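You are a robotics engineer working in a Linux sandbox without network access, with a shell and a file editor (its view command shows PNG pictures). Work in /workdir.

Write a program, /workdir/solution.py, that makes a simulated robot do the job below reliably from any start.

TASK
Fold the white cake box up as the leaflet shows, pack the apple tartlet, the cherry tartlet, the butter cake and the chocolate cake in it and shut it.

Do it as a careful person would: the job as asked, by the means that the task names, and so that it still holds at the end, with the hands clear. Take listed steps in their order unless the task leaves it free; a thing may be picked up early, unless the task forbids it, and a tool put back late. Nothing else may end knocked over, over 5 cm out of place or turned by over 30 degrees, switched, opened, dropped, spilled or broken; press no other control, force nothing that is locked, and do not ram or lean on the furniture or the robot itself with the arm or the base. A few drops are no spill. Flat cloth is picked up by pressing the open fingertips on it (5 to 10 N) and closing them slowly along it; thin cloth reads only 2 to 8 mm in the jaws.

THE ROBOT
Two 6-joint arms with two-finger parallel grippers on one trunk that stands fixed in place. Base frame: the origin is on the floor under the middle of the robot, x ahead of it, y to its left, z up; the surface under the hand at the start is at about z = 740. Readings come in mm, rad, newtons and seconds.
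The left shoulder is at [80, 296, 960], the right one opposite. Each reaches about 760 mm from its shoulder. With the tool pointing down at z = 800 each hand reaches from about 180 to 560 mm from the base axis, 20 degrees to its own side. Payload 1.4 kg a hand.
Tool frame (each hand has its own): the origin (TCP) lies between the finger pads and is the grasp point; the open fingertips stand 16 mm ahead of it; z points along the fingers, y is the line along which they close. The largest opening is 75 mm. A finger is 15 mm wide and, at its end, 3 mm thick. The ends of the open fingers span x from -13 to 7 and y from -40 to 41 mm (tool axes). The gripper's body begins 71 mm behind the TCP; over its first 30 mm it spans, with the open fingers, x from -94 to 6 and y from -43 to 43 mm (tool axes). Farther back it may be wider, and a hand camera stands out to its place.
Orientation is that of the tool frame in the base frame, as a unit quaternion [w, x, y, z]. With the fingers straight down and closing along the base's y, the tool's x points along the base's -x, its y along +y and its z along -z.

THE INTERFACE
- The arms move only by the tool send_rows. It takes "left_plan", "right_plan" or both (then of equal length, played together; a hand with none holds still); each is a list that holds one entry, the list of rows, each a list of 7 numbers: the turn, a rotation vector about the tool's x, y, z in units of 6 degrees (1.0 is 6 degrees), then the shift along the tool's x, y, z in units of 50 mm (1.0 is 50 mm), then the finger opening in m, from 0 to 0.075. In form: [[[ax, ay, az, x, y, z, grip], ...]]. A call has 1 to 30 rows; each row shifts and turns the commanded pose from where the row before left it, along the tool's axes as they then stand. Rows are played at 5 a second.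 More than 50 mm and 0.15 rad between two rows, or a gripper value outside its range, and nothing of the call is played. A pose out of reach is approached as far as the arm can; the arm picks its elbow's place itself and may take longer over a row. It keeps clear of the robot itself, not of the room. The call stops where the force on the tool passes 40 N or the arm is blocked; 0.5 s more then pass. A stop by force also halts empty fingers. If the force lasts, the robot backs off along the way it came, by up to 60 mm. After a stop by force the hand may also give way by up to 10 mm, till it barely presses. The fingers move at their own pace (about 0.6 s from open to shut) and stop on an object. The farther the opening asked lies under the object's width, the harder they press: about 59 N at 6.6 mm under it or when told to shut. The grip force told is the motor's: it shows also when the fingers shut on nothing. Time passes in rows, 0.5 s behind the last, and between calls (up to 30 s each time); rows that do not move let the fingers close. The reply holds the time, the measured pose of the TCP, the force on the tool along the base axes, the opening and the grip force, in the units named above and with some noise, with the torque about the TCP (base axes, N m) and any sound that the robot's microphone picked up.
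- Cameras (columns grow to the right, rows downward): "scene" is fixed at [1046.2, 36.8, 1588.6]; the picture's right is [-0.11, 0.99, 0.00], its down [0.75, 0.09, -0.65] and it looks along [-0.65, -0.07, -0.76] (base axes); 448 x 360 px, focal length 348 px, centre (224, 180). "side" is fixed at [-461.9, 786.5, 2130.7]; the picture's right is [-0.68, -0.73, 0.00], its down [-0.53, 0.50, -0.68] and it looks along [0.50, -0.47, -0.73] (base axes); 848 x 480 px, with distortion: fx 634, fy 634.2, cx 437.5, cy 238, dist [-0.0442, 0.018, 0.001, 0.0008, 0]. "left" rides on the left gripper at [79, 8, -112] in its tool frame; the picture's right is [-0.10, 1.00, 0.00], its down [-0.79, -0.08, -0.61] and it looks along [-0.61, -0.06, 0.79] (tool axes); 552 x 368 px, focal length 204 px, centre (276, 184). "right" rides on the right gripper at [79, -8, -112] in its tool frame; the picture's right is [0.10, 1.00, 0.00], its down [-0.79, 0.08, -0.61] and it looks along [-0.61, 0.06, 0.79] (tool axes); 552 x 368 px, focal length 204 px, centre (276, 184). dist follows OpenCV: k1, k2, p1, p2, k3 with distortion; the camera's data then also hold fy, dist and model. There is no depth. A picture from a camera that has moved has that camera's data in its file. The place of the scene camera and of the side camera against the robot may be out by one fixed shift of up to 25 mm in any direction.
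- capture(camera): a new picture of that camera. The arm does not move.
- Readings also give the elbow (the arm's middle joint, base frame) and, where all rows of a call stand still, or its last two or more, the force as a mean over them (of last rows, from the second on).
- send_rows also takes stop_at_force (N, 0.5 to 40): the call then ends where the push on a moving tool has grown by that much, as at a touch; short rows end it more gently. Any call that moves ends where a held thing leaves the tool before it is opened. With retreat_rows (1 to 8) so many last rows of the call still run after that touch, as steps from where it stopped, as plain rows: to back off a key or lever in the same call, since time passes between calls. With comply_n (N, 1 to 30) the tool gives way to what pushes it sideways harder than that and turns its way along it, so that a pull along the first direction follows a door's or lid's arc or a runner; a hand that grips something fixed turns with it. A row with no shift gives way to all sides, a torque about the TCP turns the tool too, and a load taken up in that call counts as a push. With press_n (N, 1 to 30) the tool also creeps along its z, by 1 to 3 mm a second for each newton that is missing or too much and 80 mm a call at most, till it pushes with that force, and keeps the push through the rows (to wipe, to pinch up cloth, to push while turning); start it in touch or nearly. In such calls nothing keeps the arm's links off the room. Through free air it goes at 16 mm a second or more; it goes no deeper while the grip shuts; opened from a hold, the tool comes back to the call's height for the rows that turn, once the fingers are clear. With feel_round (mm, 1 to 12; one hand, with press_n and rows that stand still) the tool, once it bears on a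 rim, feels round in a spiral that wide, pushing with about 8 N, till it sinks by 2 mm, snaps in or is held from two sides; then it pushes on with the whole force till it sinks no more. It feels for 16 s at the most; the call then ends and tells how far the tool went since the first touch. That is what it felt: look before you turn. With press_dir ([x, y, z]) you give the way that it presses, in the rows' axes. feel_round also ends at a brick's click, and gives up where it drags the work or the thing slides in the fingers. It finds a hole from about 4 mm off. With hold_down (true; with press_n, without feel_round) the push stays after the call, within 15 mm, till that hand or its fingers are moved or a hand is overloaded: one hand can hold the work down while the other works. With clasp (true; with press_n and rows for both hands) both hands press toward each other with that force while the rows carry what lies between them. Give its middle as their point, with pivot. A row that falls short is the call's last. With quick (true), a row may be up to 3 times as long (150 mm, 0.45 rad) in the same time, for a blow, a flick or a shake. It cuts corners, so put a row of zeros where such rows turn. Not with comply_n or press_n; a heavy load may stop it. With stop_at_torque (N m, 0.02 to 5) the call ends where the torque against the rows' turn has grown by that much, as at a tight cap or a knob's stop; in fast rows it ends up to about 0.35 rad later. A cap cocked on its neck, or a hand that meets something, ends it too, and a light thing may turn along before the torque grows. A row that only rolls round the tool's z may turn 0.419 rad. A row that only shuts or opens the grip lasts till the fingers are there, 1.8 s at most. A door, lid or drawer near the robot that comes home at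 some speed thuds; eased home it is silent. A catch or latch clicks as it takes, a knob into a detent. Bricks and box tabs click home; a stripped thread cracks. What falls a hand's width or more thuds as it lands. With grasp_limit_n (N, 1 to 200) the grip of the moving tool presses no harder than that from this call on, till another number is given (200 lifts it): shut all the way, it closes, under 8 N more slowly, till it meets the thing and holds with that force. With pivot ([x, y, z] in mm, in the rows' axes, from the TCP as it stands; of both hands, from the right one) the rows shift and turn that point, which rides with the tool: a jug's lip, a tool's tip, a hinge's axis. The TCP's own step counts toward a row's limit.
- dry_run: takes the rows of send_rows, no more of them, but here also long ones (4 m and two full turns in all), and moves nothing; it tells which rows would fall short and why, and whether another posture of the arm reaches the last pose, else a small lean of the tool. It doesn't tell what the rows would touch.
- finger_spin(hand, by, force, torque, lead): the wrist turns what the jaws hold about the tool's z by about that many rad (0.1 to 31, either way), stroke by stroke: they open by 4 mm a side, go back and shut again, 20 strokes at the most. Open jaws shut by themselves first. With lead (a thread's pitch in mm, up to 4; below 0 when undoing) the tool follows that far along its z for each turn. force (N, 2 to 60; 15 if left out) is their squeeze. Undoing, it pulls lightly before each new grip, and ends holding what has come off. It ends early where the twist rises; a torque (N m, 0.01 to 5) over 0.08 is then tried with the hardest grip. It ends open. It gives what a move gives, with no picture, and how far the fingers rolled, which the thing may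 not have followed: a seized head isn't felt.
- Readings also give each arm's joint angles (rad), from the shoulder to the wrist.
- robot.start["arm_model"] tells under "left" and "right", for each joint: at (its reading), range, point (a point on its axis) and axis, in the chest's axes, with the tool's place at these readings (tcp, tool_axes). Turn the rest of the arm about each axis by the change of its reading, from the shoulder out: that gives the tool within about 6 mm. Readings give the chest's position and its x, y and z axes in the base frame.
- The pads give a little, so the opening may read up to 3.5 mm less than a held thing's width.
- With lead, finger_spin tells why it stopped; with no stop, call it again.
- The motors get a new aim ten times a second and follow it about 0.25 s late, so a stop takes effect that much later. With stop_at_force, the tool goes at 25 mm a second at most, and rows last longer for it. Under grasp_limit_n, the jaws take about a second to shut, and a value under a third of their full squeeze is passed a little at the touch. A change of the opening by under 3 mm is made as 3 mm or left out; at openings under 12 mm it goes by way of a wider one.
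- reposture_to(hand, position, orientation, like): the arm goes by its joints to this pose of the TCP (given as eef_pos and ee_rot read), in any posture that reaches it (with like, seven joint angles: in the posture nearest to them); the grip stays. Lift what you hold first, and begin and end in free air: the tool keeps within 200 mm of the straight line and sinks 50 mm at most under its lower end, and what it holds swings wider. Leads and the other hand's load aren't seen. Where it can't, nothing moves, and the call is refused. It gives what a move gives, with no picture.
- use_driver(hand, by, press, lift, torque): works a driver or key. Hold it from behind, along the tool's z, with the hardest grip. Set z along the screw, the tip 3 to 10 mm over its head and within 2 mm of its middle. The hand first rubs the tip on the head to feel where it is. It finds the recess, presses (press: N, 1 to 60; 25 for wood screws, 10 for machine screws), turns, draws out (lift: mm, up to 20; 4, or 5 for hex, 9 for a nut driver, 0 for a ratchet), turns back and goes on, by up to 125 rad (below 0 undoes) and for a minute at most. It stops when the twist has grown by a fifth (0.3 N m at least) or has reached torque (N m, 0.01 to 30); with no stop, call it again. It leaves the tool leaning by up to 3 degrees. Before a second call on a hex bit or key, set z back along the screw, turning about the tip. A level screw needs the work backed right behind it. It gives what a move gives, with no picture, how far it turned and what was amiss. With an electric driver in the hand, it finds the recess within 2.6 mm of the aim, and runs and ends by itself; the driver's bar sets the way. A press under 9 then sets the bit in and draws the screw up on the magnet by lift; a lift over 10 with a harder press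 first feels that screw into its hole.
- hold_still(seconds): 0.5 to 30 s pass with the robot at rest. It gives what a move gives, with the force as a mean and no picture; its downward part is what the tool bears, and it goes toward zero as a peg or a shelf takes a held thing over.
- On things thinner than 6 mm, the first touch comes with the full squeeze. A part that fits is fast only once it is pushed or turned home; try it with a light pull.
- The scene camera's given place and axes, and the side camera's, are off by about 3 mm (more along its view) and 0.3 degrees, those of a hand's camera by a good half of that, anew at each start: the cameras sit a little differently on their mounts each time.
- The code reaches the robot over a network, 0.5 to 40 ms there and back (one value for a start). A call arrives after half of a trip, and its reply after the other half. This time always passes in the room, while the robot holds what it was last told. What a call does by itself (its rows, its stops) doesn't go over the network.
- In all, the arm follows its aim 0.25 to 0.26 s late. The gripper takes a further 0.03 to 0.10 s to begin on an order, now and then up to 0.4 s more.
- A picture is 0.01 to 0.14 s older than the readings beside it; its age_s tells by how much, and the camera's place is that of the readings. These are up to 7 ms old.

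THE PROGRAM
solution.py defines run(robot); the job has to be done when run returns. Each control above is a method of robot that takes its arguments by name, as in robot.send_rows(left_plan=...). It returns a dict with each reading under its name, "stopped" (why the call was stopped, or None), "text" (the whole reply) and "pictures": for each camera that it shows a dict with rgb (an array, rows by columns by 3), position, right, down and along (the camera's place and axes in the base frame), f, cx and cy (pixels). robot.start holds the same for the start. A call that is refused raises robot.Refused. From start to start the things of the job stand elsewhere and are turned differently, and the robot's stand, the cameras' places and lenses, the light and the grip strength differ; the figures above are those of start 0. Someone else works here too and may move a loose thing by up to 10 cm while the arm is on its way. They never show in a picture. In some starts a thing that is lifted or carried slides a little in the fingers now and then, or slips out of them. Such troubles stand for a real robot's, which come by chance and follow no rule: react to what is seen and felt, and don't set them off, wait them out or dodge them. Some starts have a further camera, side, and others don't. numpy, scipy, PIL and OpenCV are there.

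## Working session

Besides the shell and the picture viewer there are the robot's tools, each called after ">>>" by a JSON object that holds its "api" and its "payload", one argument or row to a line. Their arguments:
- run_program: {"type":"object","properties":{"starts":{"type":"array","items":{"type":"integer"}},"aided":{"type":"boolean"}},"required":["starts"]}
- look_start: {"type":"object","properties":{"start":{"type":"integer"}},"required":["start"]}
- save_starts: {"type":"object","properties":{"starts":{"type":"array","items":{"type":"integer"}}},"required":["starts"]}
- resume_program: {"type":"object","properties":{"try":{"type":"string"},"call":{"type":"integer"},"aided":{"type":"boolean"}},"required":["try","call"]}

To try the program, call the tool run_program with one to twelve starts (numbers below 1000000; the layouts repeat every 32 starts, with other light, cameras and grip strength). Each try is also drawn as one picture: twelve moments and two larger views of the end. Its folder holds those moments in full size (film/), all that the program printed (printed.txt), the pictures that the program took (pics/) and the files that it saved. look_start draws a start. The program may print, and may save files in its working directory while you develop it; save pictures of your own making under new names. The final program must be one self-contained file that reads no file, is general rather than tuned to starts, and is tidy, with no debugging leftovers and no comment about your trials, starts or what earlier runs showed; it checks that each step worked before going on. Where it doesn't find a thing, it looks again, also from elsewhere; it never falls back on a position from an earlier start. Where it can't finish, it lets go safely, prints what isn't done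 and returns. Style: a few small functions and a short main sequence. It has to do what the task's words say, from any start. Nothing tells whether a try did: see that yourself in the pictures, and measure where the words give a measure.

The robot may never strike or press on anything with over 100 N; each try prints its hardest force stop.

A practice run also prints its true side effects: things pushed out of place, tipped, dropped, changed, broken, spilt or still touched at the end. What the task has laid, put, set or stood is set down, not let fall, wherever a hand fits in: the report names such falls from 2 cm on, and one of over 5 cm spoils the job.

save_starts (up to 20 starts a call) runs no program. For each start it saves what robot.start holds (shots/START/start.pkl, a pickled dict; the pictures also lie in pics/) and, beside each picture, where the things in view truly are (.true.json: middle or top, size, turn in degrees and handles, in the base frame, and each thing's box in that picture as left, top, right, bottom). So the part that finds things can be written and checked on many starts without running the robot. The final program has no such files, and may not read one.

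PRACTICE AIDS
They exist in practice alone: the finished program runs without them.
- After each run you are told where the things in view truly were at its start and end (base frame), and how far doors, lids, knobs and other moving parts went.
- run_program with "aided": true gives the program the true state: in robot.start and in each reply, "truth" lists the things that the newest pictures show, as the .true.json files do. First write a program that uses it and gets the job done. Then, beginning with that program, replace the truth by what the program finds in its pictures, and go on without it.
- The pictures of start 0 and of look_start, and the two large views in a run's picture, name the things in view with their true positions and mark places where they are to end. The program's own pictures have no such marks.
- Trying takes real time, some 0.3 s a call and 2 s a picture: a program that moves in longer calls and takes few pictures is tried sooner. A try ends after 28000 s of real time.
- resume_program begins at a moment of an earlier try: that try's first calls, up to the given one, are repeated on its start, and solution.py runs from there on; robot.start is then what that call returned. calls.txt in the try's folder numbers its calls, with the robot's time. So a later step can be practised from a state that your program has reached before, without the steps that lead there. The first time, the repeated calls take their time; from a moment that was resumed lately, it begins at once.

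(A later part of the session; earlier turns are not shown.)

```bash
cd /workdir; wc -l src/*.py
```

```text
   128 src/a_geo.py
    74 src/b_box.py
   164 src/c_arm.py
   178 src/d_vis.py
   111 src/dbg.py
   243 src/e_rig.py
   107 src/f_find.py
   254 src/g_plan.py
   288 src/h_fold.py
   102 src/i_pack.py
   130 src/j_shut.py
    61 src/k_main.py
  1840 total
```

```bash
cd /workdir; cat src/i_pack.py
```

```text
BERTHS = [(-35, 31, 21), (35, 31, 21), (-35, -28, 21), (35, -28, 21)]
CAKE = np.array([(17 * np.cos(a), 17 * np.sin(a), -9) for a in np.radians(range(0, 360, 60))])


def packed(rig):
    """The tops of the cakes that are in the box, in its frame, and of those still to be set. Till all are in, one that is off its berth has to move first."""
    tops = np.array(spot_cakes(rig))
    local = apply(inv(rig.box), tops)
    inside = np.all(np.abs(local[:, :2]) < (78, 62), 1)
    done = inside if inside.all() else cdist(local, BERTHS).min(1) < 16
    return list(local[done]), [*tops[inside & ~done], *tops[~inside]]


def cake_blocks(tops):
    return [block(on_table(*top[:2], yaw), (-24, -14, 0), (24, 14, top[2] - TABLE)) for top in tops for yaw in (0, 60, 120)]


def gripping(arm, top, lean, width, scene, press=0):
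    """Ways for the fingers to stand on either side of a cake, leaned that much about the line along which they close."""
    for yaw in range(-105, 106, 15):
        T = tool_at(top - (15 - lean / 12) * Z, arm.leaning(top, lean, yaw, yaw), TIP + (lean / 4.5 - 5) * X)
        yield arm, abs(yaw) / 40, [(pose(up * Z) @ T, width, scene, -press * (up == 0) * Z) for up in (TABLE + 78 - top[2], 25, 0)], top


def packing(rig, inside, outside, least):
    """For each cake outside: what stands round it, the way to take it, and the way to set it in the box with the same lean."""
    inside, scene, boards, plans = [apply(rig.box, top) for top in inside], rig.scene(['floor']), rig.low, []
    for k, top in enumerate(outside):
        rig.low, ways = cake_blocks(inside + outside[k + 1:]), []
        berths = [berth for berth in apply(rig.box, BERTHS) if all(np.linalg.norm((berth - other)[:2]) > 42 for other in inside)]
        for arm, lean in itertools.product(rig.arms, (0, 10, 20, 28, 35, 42)):
            for score, take in rig.ranked(gripping(arm, top, lean, 75, scene, 10))[:1]:
                sets = ((arm, cost + n / 2, *rest) for n, berth in enumerate(berths) for _, cost, *rest in gripping(arm, berth, lean, 60, scene))
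                ways += [(min(score, 12) + 2 * other - lean / 10, take, put) for other, put in rig.ranked(sets, least=least)[:1]]
        if ways:
            plans.append((rig.low, *max(ways, key=lambda way: way[0])[1:]))
            inside.append(plans[-1][2][3])
    rig.low = boards
    return len(plans) == len(outside) and plans


def cake_near(view, top):
    seen = min((seen for *_, seen in view.cakes(top)), key=lambda seen: np.linalg.norm(seen - top), default=top + 99); log('  cake off', seen - top)
    if np.linalg.norm(seen - top) > 28:
        raise Trouble('a cake is not where it was')
    return seen


def take(rig, option):
    """Come over a cake, look where it is, feel how high it stands, grip it lightly and lift it."""
    arm, _, ((above, *_), _, (T, *_)), top = option
    rig.make_room(rig.other(arm))
    rig.travel(arm, above, 75)
    rig.go(arm, pose(32 * Z) @ T, step=10)
    view = rig.snap(arm); note_cake(rig, view, top)
    seen, presses = cake_near(view, top), np.r_[np.zeros(9), 2, 4, 6, 7, 7]
    rig.move(arm, [pose(seen - top + up * Z) @ T for up in (32, 32, 32, 26, 20, 14, 9, 5, 1, -2, -3, -3, -3, -3)], push=np.outer(presses, -Z))
    fingers = arm.balls(arm.q, arm.width)[0]
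    seen = cake_near(view, np.r_[seen[:2], np.min(fingers[:, 2] - fingers[:, 3]) + CAKE_HEIGHT]); log('  felt top', seen[2] - top[2])
    T = pose(seen - top + Z) @ T
    rig.move(arm, [pose(up * Z) @ T for up in (0, 2, 4, 2, 0, 0)]); peek(rig, 'round', arm)
    # The jaws close in steps too small to dent a cake; each needs a run-up.
    for width in (44.5, 43, 41.5):
        rig.move(arm, [T] * 5, [width + 5.5] + [width] * 4, grasp_limit_n=6); peek(rig, 'gripped', arm)
        if (force := rig.reply[arm.name + '_grip_force']) > 2.6:
            break
    if force < 1.3 or arm.width > 58:
        raise Trouble('missed a cake')
    arm.load, arm.source = np.c_[apply(inv(T), seen + CAKE), np.full(len(CAKE), 9)], T
    rig.go(arm, pose((seen - top) * (1, 1, 0)) @ above, step=8); peek(rig, 'lifted', arm)


def carry(rig, arm, T):
    """Take a cake straight across if that way is free."""
    way = arm.joints(np.array(line(arm.true(arm.aim), T, 20)))
    if rig.margin(arm, way, arm.width, rig.scene(), rig.body(rig.other(arm))).min() > 0:
        rig.go(arm, T, step=20)
    else:
        rig.travel(arm, T)


def set_down(rig, arm, T):
    rig.move(arm, [pose(up * Z) @ T for up in (54, 47, 40, 33, 26, 19, 12, 7, 3, 1, 0, -1)]); peek(rig, 'set', arm)
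    arm.load = NO_LOAD
    rig.move(arm, [T] * 3 + line(T, pose(60 * Z) @ T, 8), 60, grasp_limit_n=200); peek(rig, 'left', arm)


def pack(rig, _):
    """Set each cake that is still outside on a free part of the box's floor, and count them again."""
    inside, outside = packed(rig)
    plans = arrange(rig, 'pack the cakes', lambda least: packing(rig, inside, outside, least), [(390, 0, -75), (400, 0, -15)])
    box, boards = rig.box, rig.low
    for rig.low, grasp, (arm, _, stations, berth) in plans:
        log('plan pack', arm.name, grasp[3].round(), apply(inv(box), berth).round(), 'lean', np.degrees(np.arccos(-stations[0][0][2, 2])))
        take(rig, grasp)
        carry(rig, arm, rig.box @ inv(box) @ stations[0][0])
        rig.look(arm); peek(rig, 'over', arm)
        set_down(rig, arm, rig.box @ inv(box) @ stations[-1][0]); log('   cakes', true_cakes(rig))
    rig.low = boards
    rig.angles['cakes'] = len(packed(rig)[0])
```

```bash
cd /workdir; cat src/a_geo.py src/b_box.py src/c_arm.py
```

```text
import collections
import contextlib
import functools
import itertools
import re

import cv2
import numpy as np
from scipy.sparse.csgraph import dijkstra
from scipy.spatial import KDTree
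from scipy.spatial.distance import cdist

# Lengths are in mm, angles in degrees (joints: rad), forces in N. Poses are 4 x 4 matrices;
# the arm's kinematics and the distances also take stacks of them.
TABLE = 740.0
X, Y, Z = EYE = np.eye(3)
DOWN = np.diag([-1.0, 1, -1])
TIP = np.array([1.0, 0, 16])


class Trouble(Exception):
    """A step did not work out."""


def rot(v):
    return cv2.Rodrigues(np.asarray(v, float))[0]


def rotvec(R):
    return cv2.Rodrigues(np.ascontiguousarray(R))[0].ravel()


def turn(axis, degrees):
    return rot(np.radians(degrees) * np.asarray(axis, float))


def pose(p, R=EYE):
    T = np.eye(4)
    T[:3, :3], T[:3, 3] = R, p
    return T


def on_table(x, y, yaw=0):
    return pose([x, y, TABLE], turn(Z, yaw))


def swing(point, axis, degrees):
    """The motion that turns about an axis through a point."""
    R = turn(axis, degrees)
    return pose((EYE - R) @ point, R)


def inv(T):
    return pose(-T[:3, :3].T @ T[:3, 3], T[:3, :3].T)


def apply(T, points):
    return np.asarray(points) @ T[:3, :3].T + T[:3, 3]


def nudge(T, v):
    return T @ pose(v[:3], rot(np.radians(v[3:6])))


def gap(A, B):
    """The nudge that takes pose A to pose B."""
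    D = inv(A) @ B
    return np.r_[D[:3, 3], np.degrees(rotvec(D[:3, :3]))]


def line(A, B, step=15.0, angle=5.0):
    d = gap(A, B)
    n = int(max(np.linalg.norm(d[:3]) / step, np.linalg.norm(d[3:]) / angle)) + 1
    return [nudge(A, d * (k + 1) / n) for k in range(n)]


def square(M):
    u, _, vt = np.linalg.svd(np.array(M, float))
    return u @ vt


def unit(v):
    return np.asarray(v, float) / np.linalg.norm(v)


def wrap(degrees):
    return (degrees + 180) % 360 - 180


def tool_at(place, R, tip=TIP):
    """The tool's pose with orientation R and its point tip at the place given."""
    return pose(np.asarray(place, float) - R @ tip, R)


def backed(T, by):
    return T @ pose([0, 0, -by])


def block(T, low, high):
    """An obstacle: the cuboid between two corners in the frame T."""
    low, high = np.array(low, float), np.array(high, float)
    return np.c_[inv(T @ pose((low + high) / 2))[:3], (high - low) / 2]


def moved(T, balls):
    """Balls (x, y, z, radius) taken along by a pose."""
    return balls @ np.swapaxes(T * np.c_[np.ones((4, 3)), [0, 0, 0, 1]], -1, -2) + T[..., None, :, 3] * [1, 1, 1, 0]


def room(balls, blocks):
    """Least distance between balls and blocks."""
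    blocks, balls = np.float32(blocks).reshape(-1, 3, 5), np.float32(balls)
    x, y, z = (np.abs(balls[..., :3] @ blocks[:, k, :3].T + blocks[:, k, 3]) - blocks[:, k, 4] for k in range(3))
    deep = np.maximum(np.maximum(x, y), z)
    far = np.sqrt(sum(np.maximum(d, 0) ** 2 for d in (x, y, z))) + np.minimum(deep, 0)
    return (far - balls[..., 3:]).min((-1, -2), initial=1e3)


def apart(balls, others):
    """Least distance between two sets of balls."""
    far = cdist(balls[..., :3].reshape(-1, 3), others[:, :3]) - others[:, 3]
    return (far.min(1, initial=1e3).reshape(balls.shape[:-1]) - balls[..., 3]).min(-1)


def screwed(twist, angles):
    """The turns by these angles (rad) about the axis of a twist matrix."""
    angles = np.asarray(angles)[..., None, None]
    return np.eye(twist.shape[-1]) + np.sin(angles) * twist + (1 - np.cos(angles)) * (twist @ twist)
# The blank in its own frame: origin under the middle of the floor, x to the right side, y to the lid.
def mirrored(half):
    return half + [(-x, y) for x, y in half[::-1]]


def blank():
    """Each panel's parent, a point and the axis of its crease, and its outline."""
    panels = {
        'floor': (None, None, None, mirrored([(86.5, -74), (86.5, 74)])),
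        'front': ('floor', -74 * Y, -X, mirrored([(86.5, -121), (86.5, -74)])),
        'top': ('front', -121 * Y, -X, mirrored([(83.5, -128), (83.5, -121)])),
        'inner': ('top', -128 * Y, -X, mirrored([(30, -171.5), (31, -174.5), (64, -174.5), (65, -171.5), (81.3, -171.5), (83.7, -128)])),
        'back': ('floor', 74 * Y, X, mirrored([(86.5, 74), (86.5, 120.7)])),
        'lid': ('back', 120.7 * Y, X, mirrored([(83, 120.7), (83, 259)])),
        'flap': ('lid', 259 * Y, X, mirrored([(77.5, 259), (66, 297.5)])),
    }
    for hand, s in SIGN.items():
        side = hand + ' side'
        for name, parent, point, axis, outline in (
            (side, 'floor', s * 86.5 * X, -s * Y, [(86.5, -70.7), (134, -70.7), (134, 70.7), (86.5, 70.7)]),
            (hand + ' front ear', side, -70.7 * Y, -X, [(88.5, -129.5), (122, -129.5), (132, -111), (132, -70.7), (88.5, -70.7)]),
            (hand + ' back ear', side, 70.7 * Y, X, [(89, 70.7), (132, 70.7), (132, 105), (122, 124), (89, 124)]),
            (hand + ' wing', 'lid', s * 82 * X, -s * Y, [(82, 124.5), (98, 133.5), (111, 150), (121.5, 170), (121.5, 237), (82, 252)]),
        ):
            panels[name] = parent, point, axis, [(s * x, y) for x, y in outline][::s]
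    return panels


SIGN = {'right': 1, 'left': -1}
OPPOSITE = {'right': 'left', 'left': 'right'}
PANELS = blank()
SIDES, WINGS = ([f'{hand} {kind}' for hand in SIGN] for kind in ('side', 'wing'))
SLOTS = [[(s * 47.5 + a, -67 + b) for a, b in ((-18.3, -2.2), (-18.3, 2.2), (18.3, 2.2), (18.3, -2.2))] for s in (1, -1)]
SKIN = 1.5
MOVES = 'dx', 'dy', 'lift', 'spin', 'roll', 'pitch'


def panel_poses(box, state):
    """A state holds the creases' angles, and how the floor is moved from its place: dx, dy, lift, spin, roll (right end up), pitch (back end up)."""
    dx, dy, lift, spin, roll, pitch = (state.get(key, 0) for key in MOVES)
    poses = {'floor': box @ pose([dx, dy, lift + SKIN], turn(Z, spin)) @ swing(-86.5 * np.sign(roll) * X, -Y, roll) @ swing(-74 * np.sign(pitch) * Y, X, pitch)}
    for name, (parent, point, axis, _) in PANELS.items():
        if parent:
            poses[name] = poses[parent] @ swing(point, axis, state.get(name, 0))
    return poses


def sweep(*stops, step=5.0):
    """The states on the way through the stops; each stop names only what changes."""
    states = [stops[0]]
    for stop in stops[1:]:
        last = states[-1]
        change = {key: stop[key] - last.get(key, 0) for key in stop}
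        n = int(max(abs(by) / (3 if key in MOVES[:3] else 1) for key, by in change.items()) / step) + 1
        states += [{**last, **{key: stop[key] - by * (n - 1 - k) / n for key, by in change.items()}} for k in range(n)]
    return states


def bricks():
    """The panels as blocks in the flat blank. A wing tapers, so it takes three."""
    for name, (_, point, _, outline) in PANELS.items():
        s = np.sign(outline[0][0])
        for corners in [[(s * 82, a), (s * x, b)] for x, a, b in ((94, 127, 250), (107, 138, 245), (121.5, 160, 240))] if 'wing' in name else [outline]:
            yield name, block(np.eye(4), [*np.min(corners, 0), -SKIN], [*np.max(corners, 0), SKIN])


BRICK_NAMES, BRICKS = (np.array(column) for column in zip(*bricks()))


def panel_blocks(box, angles):
    poses = {name: inv(T) for name, T in panel_poses(box, angles).items()}
    return np.dstack([BRICKS[:, :, :4] @ [poses[name] for name in BRICK_NAMES], BRICKS[:, :, 4]])


def finger_balls():
    balls = []
    for h, thick in ((1, 2.2), (8, 3.7), (16, 5.4), (25, 7.3), (35, 9.5), (47, 15), (60, 23), (72, 28)):
        for x in np.linspace(6 - thick / 2, min(-4 - h, 30 - 1.6 * h) + thick / 2, 2 + h // 14):
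            balls += [(x, s * thick / 2, 16 - h, thick / 2) for s in (1, -1)]
    return np.array(balls)


FINGERS = finger_balls()
HAND = np.array([(79, 0, -112, 24), (42, 0, -115, 12), (12, 0, -115, 12), (-44, -38, -125, 27), (-44, 38, -125, 27), (-44, 0, -140, 34)]
                + [(x, y, -82, 17) for x in (-78, -44, -10) for y in (-28, 0, 28)], float)
JAWS = np.array([(x, s * y, z, 12) for s in (1, -1) for x, y, z in ((-86, 52, -56), (-45, 52, -42), (-4, 56, -52), (-5, 44, 8))], float)
# The links' balls: how far along the link from its joint, how far out from it, radius.
LINKS = {3: np.array([(70, 0, 34), (60, 70, 34), (83, 72, 34), (0, 0, 48)]),
         2: np.array([(213, 11, 39), (156, 27, 33), (100, 35, 38), (28, 44, 79)]),
         1: np.array([(along, 0, 42) for along in (200, 150, 100, 50, 0)])}
NO_LOAD = np.zeros((0, 4))
STAND = [block(np.eye(4), (-90, -430, 790), (165, 430, 851)), block(np.eye(4), (-120, -80, 0), (60, 80, 1600))]


class Arm:
    """One arm: its kinematics, how far it truly is from its readings, and the rows that steer it."""

    # The unknown errors: joint offsets, sag per N m, play of the wrist, gain of two joints, base pose,
    # camera mount, and what is left over at a single picture.
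    SPREAD = np.r_[1, 1.5, 1.5, 2.5, 2.5, 4, 0.07, 0.1, 0.3, 0.4, 0.3, 1.0, 0.5, 4, 4, 4, 0.6, 1, 0.3, np.repeat([1.7, 0.2, 0.9, 0.2], 3)]
    TYPICAL = np.r_[np.zeros(6), 0.03, 0.05, 0.5, 0.5, 0.25, np.zeros(20)]
    STIFFNESS = np.array([80, 80, 80, 10, 10, 10])
    MASS = np.array([0, 1.5, 1.0, 0.47, 0.37, 0.55])
    FRICTION = np.radians([0.18, 0.7, 0.5, 0.33, 0.38, 0.42])
    DROOP = np.radians([0, 0.3, -0.3, 0, 0, 0])

    def __init__(self, start, name):
        model = start['arm_model'][name]
        self.name = name
        self.used = [i for i, a in enumerate(model['axis']) if np.any(a)]
        chest = pose(start['chest position'], square(start['chest axes']).T)
        self.at, self.range, point, axis = (np.array(model[k], float)[self.used] for k in ('at', 'range', 'point', 'axis'))
        self.point, self.axis = apply(chest, point), np.array([chest[:3, :3] @ unit(a) for a in axis])
        self.point[4] = self.point[5] + self.axis[5] * (self.axis[5] @ (self.point[4] - self.point[5]))
        self.tool = chest @ pose(model['tcp'], square(model['tool_axes']).T)
        self.twist = np.array([np.r_[np.c_[np.cross(EYE, a), np.cross(p, a)], np.zeros((1, 4))] for p, a in zip(self.point, self.axis)])
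        self.shells = {joint: np.c_[self.point[joint] + link[:, :2] @ [along, np.cross(along, self.axis[joint])], link[:, 2]]
                       for joint, link in LINKS.items() for along in [unit(self.point[joint + 1] - self.point[joint])]}
        self.errors = self.TYPICAL.copy()
        self.hear(start)
        self.rebase()
        self.grip, self.load = self.width, NO_LOAD

    def links(self, q):
        """How each link has moved from where the model has it."""
        return list(itertools.accumulate(np.moveaxis(screwed(self.twist, q - self.at), -3, 0), np.matmul))

    def chain(self, q):
        """The tool's pose as it is read."""
        return self.links(q)[5] @ self.tool

    def solve(self, T):
        """The joint angles for a pose, not checked against their ranges."""
        (across, bend, roll), hats = self.axis[[1, 4, 5]], self.twist[:, :3, :3]
        out, M = hats[1] @ Z, T @ inv(self.tool)
        flat = lambda v: v @ out + 1j * v[..., 2]
        wrist = M[..., :3, :] @ np.r_[self.point[4], 1] - self.point[0]
        yaw = np.arctan2(wrist @ across, wrist @ out) * self.axis[0, 2]
        back = screwed(hats[0], -yaw)
        R = back @ M[..., :3, :3]
        tilt = (np.arccos(roll @ across) - np.arccos(np.clip(R @ roll @ across, -1, 1))) * np.sign(hats[4] @ roll @ across)
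        pitch = np.angle(flat(screwed(hats[4], tilt) @ roll) / flat(R @ roll))
        rest = screwed(hats[4], -tilt) @ screwed(hats[1], -pitch) @ R @ bend
        spin = np.arctan2(rest @ hats[4].T @ roll, rest @ bend)
        shoulder, upper, fore, last = flat(np.diff(self.point[:5], axis=0))
        reach = flat((back @ wrist[..., None])[..., 0]) - shoulder - last * np.exp(-1j * pitch)
        fold = np.arccos(np.clip((abs(reach) ** 2 - abs(upper) ** 2 - abs(fore) ** 2) / (2 * abs(upper * fore)), -1, 1)) + np.angle(fore / upper)
        lift = np.angle((upper + fore * np.exp(-1j * fold)) / reach)
        return np.angle(np.exp(1j * (self.at + np.stack([yaw, lift, fold, pitch - lift - fold, tilt, spin], -1))))

    def slack(self, q):
        """Degrees left to the nearest joint limit or to a stretched elbow."""
        return np.degrees(np.minimum(np.minimum(q - self.range[:, 0], self.range[:, 1] - q).min(-1), q[..., 2] - 0.45))

    def levers(self, q, masses, way):
        """The torque on each joint, in N m, of forces along one direction at points (x, y, z, 1) times their size that ride on the links."""
        links = np.stack(self.links(q), -3)
        beyond = np.flip(np.cumsum(np.flip(links @ masses[..., None], -3), -3), -3)
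        R, local = links[..., :3, :3], beyond[..., :3, :] - links[..., :3, 3:] * beyond[..., 3:, :]
        speeds = self.twist[:, :3, :3] @ (np.swapaxes(R, -1, -2) @ local) + self.twist[:, :3, 3:] * beyond[..., 3:, :]
        return ((R @ speeds)[..., 0] @ np.asarray(way)[..., None])[..., 0] / 1000

    def bend(self, q, x):
        """How far the joints truly are from their readings q, given the errors x."""
        middles = np.r_[(self.point[:-1] + self.point[1:]) / 2, [apply(self.tool, [-40, 0, -100])]]
        load = self.levers(q, self.MASS[:, None] * np.c_[middles, np.ones(6)], -9.81 * Z)
        d = x[:6] + np.r_[0, x[6:10], 0] * load + np.r_[x[11], 0, 0, 0, x[12], 0] * (q - [0.5, 0, 0, 0, 1.57, 0])
        d[..., 3] += x[10] * np.tanh(load[..., 3] / 0.05)
        return np.radians(d)

    def base(self, x):
        return nudge(pose(self.point[0]), x[13:19]) @ pose(-self.point[0])

    def true(self, q=None, x=None):
        """Where the tool truly is at the readings q."""
        q, x = self.q if q is None else q, self.errors if x is None else x
        return nudge(self.base(x) @ self.chain(q + self.bend(q, x)), x[25:31])

    def joints(self, T):
        """The readings at which the tool truly is at T."""
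        x = self.errors
        real = self.solve(inv(self.base(x)) @ T @ inv(nudge(np.eye(4), x[25:31])))
        return real - self.bend(real, x)

    def balls(self, q, width, T=None):
        """As balls: the fingers with their load, the hand, the links, and all with the room that the robot keeps for open fingers."""
        T, links = self.true(q) if T is None else T, self.links(q)
        fingers = np.r_[FINGERS + np.outer(np.sign(FINGERS[:, 1]), [0, width / 2, 0, 0]), self.load]
        hand, rest = moved(T, HAND), np.concatenate([moved(links[joint], shell) for joint, shell in self.shells.items()], -2)
        return moved(T, fingers), hand, rest, np.concatenate([moved(T, JAWS), hand, rest], -2)

    def leaning(self, place, lean, yaw, way=0):
        """The orientation for fingers at a place, turned by yaw, that lean toward the arm's base or by way beside it."""
        away = np.degrees(np.arctan2(*(place - self.point[0])[1::-1]))
        return turn(turn(Z, away + way) @ Y, -lean) @ turn(Z, away + yaw) @ DOWN

    def hear(self, reply):
        w, *v = reply[self.name + '_ee_rot']
        self.read = pose(reply[self.name + '_eef_pos'], rot(2 * np.arctan2(np.linalg.norm(v), w) * unit(v)))
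        self.q = (np.array(reply[self.name + '_joint angles'])[self.used] + self.solve(self.read)) / 2
        self.width, self.force = reply[self.name + '_width'], np.array(reply[self.name + '_force'])

    def rebase(self):
        self.sent, self.aim, self.beyond, self.lead = self.read, self.q, self.q, np.zeros(6)

    def settle(self):
        """In free air: if the joints are not where they were sent, work out again what the robot was last told."""
        astray = np.any(np.abs(self.q - self.aim) > 2 * self.FRICTION + 0.006)
        if astray:
            self.sent = self.chain(self.q + self.lead * self.FRICTION - self.DROOP)
        return astray

    def give(self, q, push):
        """How far the joints must be sent beyond q for the tips to push as asked."""
        return self.levers(q, np.outer(np.arange(6) == 5, [*apply(self.tool, TIP), 1]), push) / self.STIFFNESS

    def lag(self, way):
        """The push along a direction that the tips lack to reach their aim."""
        give = self.give(self.q, way)
        return (give * self.STIFFNESS) @ (self.aim - self.q) / (give ** 2 @ self.STIFFNESS)

    def strength(self, q, way):
        """The hardest push along a direction for which the robot does not yet take the arm for blocked."""
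        give = self.give(q, way)
        change = self.chain(q + give) - self.chain(q)
        return np.min([0.17 / np.abs(give).max(-1), 135 / np.linalg.norm(change[..., 3], axis=-1), 0.4 / np.linalg.norm(change[..., :3], axis=(-1, -2))], 0)

    def row(self, q, grip, push):
        """The row that takes the joints to q. It leads them by what friction holds back and by the push."""
        q = np.clip(q, *self.range.T)
        self.lead = np.clip(self.lead + (q - self.aim) / 0.006, -1, 1)
        self.aim, self.beyond, self.grip = q, q + self.give(q, push), grip
        d = gap(self.sent, self.chain(np.clip(self.beyond + self.lead * self.FRICTION - self.DROOP, *self.range.T)))
        d /= max(1, np.linalg.norm(d[:3]) / 49, np.linalg.norm(d[3:]) / 8.5)
        self.sent = nudge(self.sent, d)
        return [*map(float, d[3:] / 6), *map(float, d[:3] / 50), float(np.clip(grip, 0, 75) / 1000)]
```

```bash
cd /workdir; cat src/e_rig.py src/k_main.py
```

```text
NO_PUSH = np.zeros(3)
TOP = block(np.eye(4), (100, -2000, 600), (2000, 2000, TABLE))
AMPLE = 20.0
NEAR, FAR = (12, 8, 5, 3, 3), (24, 16, 10, 6, 4, 3)


class Rig:
    """Both arms, what is known of the box and of the things round it, and moves that keep clear of them."""

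    def __init__(self, robot):
        self.robot = robot
        self.arms = [Arm(robot.start, name) for name in SIGN]
        self.place, self.angles, self.doubt = np.array([420.0, 0, 0]), {}, {}
        self.eyes = {arm: self.view(arm, robot.start) for arm in self.arms}
        self.table, self.tall, self.low = None, [], []
        self.cover = np.diag(np.r_[99, 99, 30, Arm.SPREAD, Arm.SPREAD] ** 2)
        self.holder, self.clicks, self.tries, self.lost = None, 0, 0, True
        self.random = np.random.default_rng(0)

    @property
    def box(self):
        return on_table(*self.place)

    def other(self, arm):
        return self.arms[arm is self.arms[0]]

    def inland(self, point):
        """How far a point is in from the table's edge."""
        return cv2.pointPolygonTest(self.table, point[:2], True)

    def scene(self, without=(), box=None, **angles):
        """The box's panels as blocks, with some creases at other angles."""
        blocks = panel_blocks(self.box if box is None else box, {**self.angles, **angles})
        return blocks, blocks[[name not in without for name in BRICK_NAMES]]

    def margin(self, arm, q, width, scene, others=NO_LOAD, T=None):
        """How freely the arm stands at q, in mm; below 0 it cannot stand there."""
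        fingers, hand, links, hull = arm.balls(q, width, T)
        things = [*STAND, *self.tall, *self.low]
        own = np.linalg.norm(hand[..., None, :3] - links[..., None, 4:, :3], axis=-1) - hand[..., 3:] - links[..., None, 4:, 3]
        return np.min([2.5 * arm.slack(q), room(hull[..., len(JAWS):, :], [TOP, *things, *scene[0]]) - 5, room(fingers, things) - 3,
                       4 * room(fingers, scene[1]), 4 * ((fingers[..., 2] - fingers[..., 3]).min(-1) - TABLE + 7),
                       own.min((-1, -2)) + 10, room(hull, STAND) - 10, apart(hull, others) - 15], 0)

    def body(self, arm, q=None):
        """The balls of an arm, both where it stands and where it is sent, or else at q."""
        return arm.balls(np.array([arm.aim, arm.beyond] if q is None else q), 0)[3].reshape(-1, 4)

    def swept(self, option):
        """The balls of an option's arm at all its stations: where they are, and where they are sent to make their push."""
        arm, _, stations = option[:3]
        qs = arm.joints(np.array([station[0] for station in stations]))
        sent = [q + arm.give(q, station[3]) if station[3:] else q for q, station in zip(qs, stations)]
        return self.body(arm, np.array([qs, sent])).reshape(2, -1, 4)

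    def ranked(self, options, others=NO_LOAD, least=0):
        """Those options (arm, cost, [(pose, opening, scene, perhaps a push)], details) that have the least margin asked, with their scores, the best first.
        After failed tries the scores are partly drawn by lot, so that another way gets its turn."""
        options, groups = list(options), collections.defaultdict(list)
        margins = np.full(len(options), AMPLE)
        for k, (arm, _, stations, *_) in enumerate(options):
            for T, width, scene, *push in stations[-1:] + stations[:-1]:
                groups[arm, width, id(scene)].append((k, T, push[0] if push else NO_PUSH, scene))
        for (arm, width, _), group in groups.items():
            if alive := [member[:3] for member in group if margins[member[0]] >= least]:
                ks, T, pushes = map(np.array, zip(*alive))
                q = arm.joints(T)
                margin = 2.5 * arm.slack(q)
                if (within := margin >= least).any():
                    margin[within] = self.margin(arm, q[within], width, group[0][3], others, T[within])
                if (within := (margin >= least) & pushes.any(1)).any():
                    sent = arm.balls(q[within] + arm.give(q[within], pushes[within]), 0)[3]
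                    margin[within] = np.minimum(margin[within], 3 * (room(sent, STAND) - 14))
                np.minimum.at(margins, ks, margin)
        return sorted(((margin - option[1] - 4 * self.tries * self.random.random(), option) for margin, option in zip(margins, options) if margin >= least), key=lambda pair: -pair[0])

    def hear(self, reply):
        self.clicks += str(reply.get('heard')).count('click')
        for arm in self.arms:
            arm.hear(reply)

    def wait(self, seconds):
        self.hear(self.robot.hold_still(seconds=seconds))

    def play(self, plans, **options):
        """Run each arm in plans through its steps (joint angles, opening, push); tell whether all were played."""
        while all(plans.values()):
            sent, rows = {arm: [(arm.sent, arm.aim)] for arm in plans}, {arm: [] for arm in plans}
            for arm, steps in plans.items():
                for step in steps[:30]:
                    rows[arm].append(arm.row(*step))
                    sent[arm].append((arm.sent, arm.aim))
            self.reply = self.robot.send_rows(**{arm.name + '_plan': [rows[arm]] for arm in plans}, **options)
            self.hear(self.reply)
            short = re.search(r'row (\d+).*short by ([\d.]+) mm', ' '.join(str(self.reply[key]) for key in self.reply if 'out of reach' in key))
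            done = 30
            if self.reply['stopped']:
                log('STOP', self.reply['stopped'])
                for arm in plans:
                    arm.rebase()
                slid = re.search(r'row (\d+).*left the tool', self.reply['stopped'])
                if slid and len(arm.load):
                    arm.load = NO_LOAD
                    return False
                if not slid:
                    return False
                done = int(slid[1]) - 1
            elif short:
                log('SHORT', short[0])
                for arm in plans:
                    (before, arm.aim), (after, _) = sent[arm][int(short[1]) - 1:][:2]
                    step = gap(before, after)
                    arm.sent = nudge(before, step * max(0, 1 - float(short[2]) / (np.linalg.norm(step[:3]) + 0.1)))
                return False
            plans = {arm: steps[done:] for arm, steps in plans.items()}
        return True

    def together(self, moves, **options):
        """Move each arm in moves through its (poses, openings, pushes)."""
        plans = {arm: list(zip(arm.joints(np.array(poses)), np.broadcast_to(arm.grip if grip is None else grip, len(poses)), np.broadcast_to(push, (len(poses), 3))))
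                 for arm, (poses, grip, push) in moves.items()}
        if not self.play(plans, **options):
            raise Trouble('an arm was stopped')

    def move(self, arm, poses, grip=None, push=NO_PUSH, **options):
        self.together({arm: (poses, grip, push)}, **options)

    def go(self, arm, T, grip=None, push=NO_PUSH, step=15.0, **options):
        self.move(arm, line(arm.true(arm.aim), T, step), grip, push, **options)

    def route(self, arm, goal, width):
        """Joint angles along a free way to the goal: straight if possible, else by way of higher places."""
        scene, others, ends = self.scene(), self.body(self.other(arm)), np.array([arm.aim, goal])
        places, leeway = arm.true(ends)[:, :3, 3], np.minimum(self.margin(arm, ends, width, scene, others), 15) - 2

        def leg(a, b):
            n = int(max(np.abs(b - a).max() / 0.12, np.abs(b - a)[:5].sum() / 0.16, np.abs(b - a)[:3].sum() / 0.075)) + 1
            return np.r_[np.linspace(a, b, n + 1)[1:], [b]]

        def via(q, reach):
            T = pose(self.random.normal([-0.2 * reach, 0, reach], reach / 3)) @ arm.true(q)
            return arm.joints(nudge(T, np.r_[0, 0, 0, self.random.normal(0, reach / 8, 3)]))

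        for attempt in range(300):
            a, b = (via(q, self.random.uniform(40, 90 + attempt % 150 * 3)) for q in ends)
            stops = np.array([arm.aim, *([], [b], [a], [a, b])[min(attempt, 3)], goal])
            if arm.slack(stops[1:-1]).min(initial=9) > 3:
                qs = np.vstack([leg(*pair) for pair in zip(stops, stops[1:])])
                wanted = np.minimum((leeway + 0.2 * cdist(arm.true(qs)[:, :3, 3], places)).min(1), 2.5 * arm.slack(qs) - 0.1)
                if np.all(self.margin(arm, qs, width, scene, others) >= np.minimum(wanted, 35 if attempt < 150 else 10)):
                    return qs
        raise Trouble(f'no free way for the {arm.name} arm')

    def travel(self, arm, T, grip=None):
        grip = arm.grip if grip is None else grip
        if not self.play({arm: [(q, grip, NO_PUSH) for q in self.route(arm, arm.joints(T), grip)]}):
            raise Trouble(f'the {arm.name} arm was stopped on its way')
        if arm.settle():
            log('RESYNC', arm.name, np.degrees(arm.q - arm.aim))
            self.play({arm: [(arm.aim, grip, NO_PUSH)] * 2})

    def park(self, arm):
        """Take an arm out of the way: once the table is charted, as far to its side as there is room."""
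        homes = np.array([tool_at([270, -y * SIGN[arm.name], TABLE + 190], DOWN) for y in (300, 350, 400)[:1 if self.table is None else 3]])
        home = homes[np.argmax(np.minimum(self.margin(arm, arm.joints(homes), 75, self.scene()), AMPLE) + np.arange(len(homes)))]
        if np.abs(arm.joints(home) - arm.aim).max() > 0.05:
            self.travel(arm, home)

    def make_room(self, arm):
        """Park an arm; if the other is in its way, that one first."""
        try:
            self.park(arm)
        except Trouble:
            self.park(self.other(arm))
            self.park(arm)

    def clear(self):
        for arm in self.arms:
            self.make_room(arm)

    def view(self, arm, reply):
        """A view from a hand's camera, placed where that truly is."""
        view = View(reply['pictures'][arm.name]); self.last = view
        view.arm, view.mount, view.pic = arm, inv(arm.read) @ view.pose, reply['pictures'][arm.name]
        arm.errors[25:] = 0
        view.pose = nudge(arm.true() @ view.mount, arm.errors[19:25])
        return view

    def snap(self, arm):
        reply = self.robot.capture(camera=arm.name)
        self.truth = reply.get('truth')
        return self.view(arm, reply)

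    def expect(self, angles, doubt):
        """Take creases to stand at these angles, give or take so many degrees."""
        self.angles = {**self.angles, **angles}
        self.doubt.update(dict.fromkeys(angles, doubt))

    def match(self, view, place, drift, reaches):
        """Fit the box to a view, and learn from that where the box, its panels and the arm are. Tells whether it fitted."""
        arm, n, cover = view.arm, len(Arm.SPREAD), self.cover.copy()
        own = np.arange(n) + 3 + n * self.arms.index(arm)
        cover[own[25:]] = cover[:, own[25:]] = 0
        cover[own[25:], own[25:]] = Arm.SPREAD[25:] ** 2
        cover[:3, :3] += np.diag(np.square([drift[0], drift[0], drift[1]]))
        camera = lambda x: inv(on_table(*x[:3])) @ nudge(arm.true(x=x[own]) @ view.mount, x[own[19:25]])
        x = np.r_[place, self.arms[0].errors, self.arms[1].errors]
        C, J = camera(x), np.zeros((6, len(x)))
        for i in (0, 1, 2, *own):
            J[:, i] = gap(C, camera(x + 0.01 * (np.arange(len(x)) == i))) / 0.01
        S = J @ cover @ J.T
        fit = view.fit(C, S, self.angles, self.doubt, reaches)
        record(self, view, C, S, self.doubt, fit)
        if not fit or view.belies(nudge(C, fit[0]), fit[2]):
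            return False
        shift, spread, self.angles, self.doubt = fit
        K = cover @ J.T @ np.linalg.inv(S)
        x += K @ shift
        x += K @ gap(camera(x), nudge(C, shift))
        self.cover = cover - K @ (S - spread) @ K.T
        self.place, self.arms[0].errors, self.arms[1].errors = x[:3], x[3:3 + n], x[3 + n:]
        view.pose = self.box @ camera(x)
        return True

    def look(self, arm, drift=(0.5, 0.2)):
        """Check the box from where the hand is. It may have moved by about so many mm and degrees."""
        view = self.snap(arm)
        if not self.match(view, self.place, drift, NEAR) and view.belies(inv(self.box) @ view.pose, self.angles) and self.tries < 4:
            raise Trouble('the box is not as expected')

    def search(self, arm, loose, earlier):
        """Find the box wherever it is in the hand's picture, and, with the earlier views, how its loose panels stand.
        A new place has to explain the pictures better than the known one."""
        view, angles, known, least = self.snap(arm), self.angles, self.table is not None, -np.inf
        self.doubt.update({name: min(8, 3 * self.doubt[name]) if earlier else 8 for name in loose})
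        for place in itertools.chain([self.place] * known, view.search(self.place, angles, 170 if known else 400)):
            self.angles, worth = likeliest([*earlier, view], on_table(*place), angles, loose)
            least, drift = (worth, (5, 2)) if place is self.place else (least, (60, 15))
            if worth >= least and self.match(view, place, drift, FAR):
                return view
        self.angles = angles




RAISED, UPRIGHT = 5.5, 76
# The steps in the leaflet's order: what to do, to which part, and how far that part has got when it is done.
STEPS = [*((pry, side, RAISED) for side in SIDES), *((bend, side, UPRIGHT) for side in SIDES),
         *((tuck, f'{hand} {end} ear', UPRIGHT) for hand in SIGN for end in ('front', 'back')),
         (tip_forward, 'front', 12), (close_front, 'tabs', 2),
         *((pry, wing, RAISED) for wing in WINGS), *((bend, wing, UPRIGHT) for wing in WINGS),
         (fold_flap, 'flap', 20), (pack, 'cakes', 4), (shut, 'lid', 172)]
LOOSE = {**{side: [side, *ears] for side, ears in CHILDREN.items()}, 'tabs': CHAIN, 'flap': LID[:3], 'cakes': (), 'lid': LID[:3]}


def withdraw(rig):
    """Let go of everything without harm; a cake goes back where it came from."""
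    for arm in sorted(rig.arms, key=lambda arm: arm is rig.holder):
        with contextlib.suppress(Trouble):
            if len(arm.load):
                carry(rig, arm, pose(54 * Z) @ arm.source)
                set_down(rig, arm, arm.source)
            elif arm.true()[2, 3] < TABLE + 170:
                release(rig, arm, min(75, arm.width + 24), grasp_limit_n=200)
    rig.holder, rig.lost, rig.angles = None, True, {name: a for name, a in rig.angles.items() if name not in MOVES}


def undone(rig, step):
    _, part, enough = step
    return rig.angles.get(part, 0) + rig.angles.get('back', 0) * (part == 'lid') < enough


def achieve(rig, step):
    """Try a step till it has worked, and tell whether it has. After trouble everything is looked at afresh,
    and an earlier step on the same panels that turns out to be undone is done again first."""
    before = STEPS[:STEPS.index(step)]
    loose, others = (list(LOOSE.get(part, [part])) for _, part, _ in (step, *(before or [step])[-1:]))
    for rig.tries in range(7):
        try:
            if rig.lost:
                survey(rig, loose + [name for name in others if rig.tries > 2 and name not in loose])
            if undone(rig, step):
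                action, part, _ = next((first for first in before if first[1] in loose and undone(rig, first)), step)
                log('STEP', action.__name__, part, rig.reply.get('t', '')); save(rig, f'{rig.robot.calls:03d}')
                action(rig, part)
            if not undone(rig, step):
                return True
            log('TROUBLE', 'only', rig.angles.get(step[1], 0))
        except Trouble as trouble:
            log('TROUBLE', trouble)
            withdraw(rig)
    return False


def work(rig, steps):
    left = list(itertools.dropwhile(lambda step: achieve(rig, step), steps))
    with contextlib.suppress(Trouble):
        rig.clear()
    for action, part, _ in left:
        print('Not done:', action.__name__.replace('_', ' '), part)


def run(robot):
    work(Rig(robot), STEPS)
```

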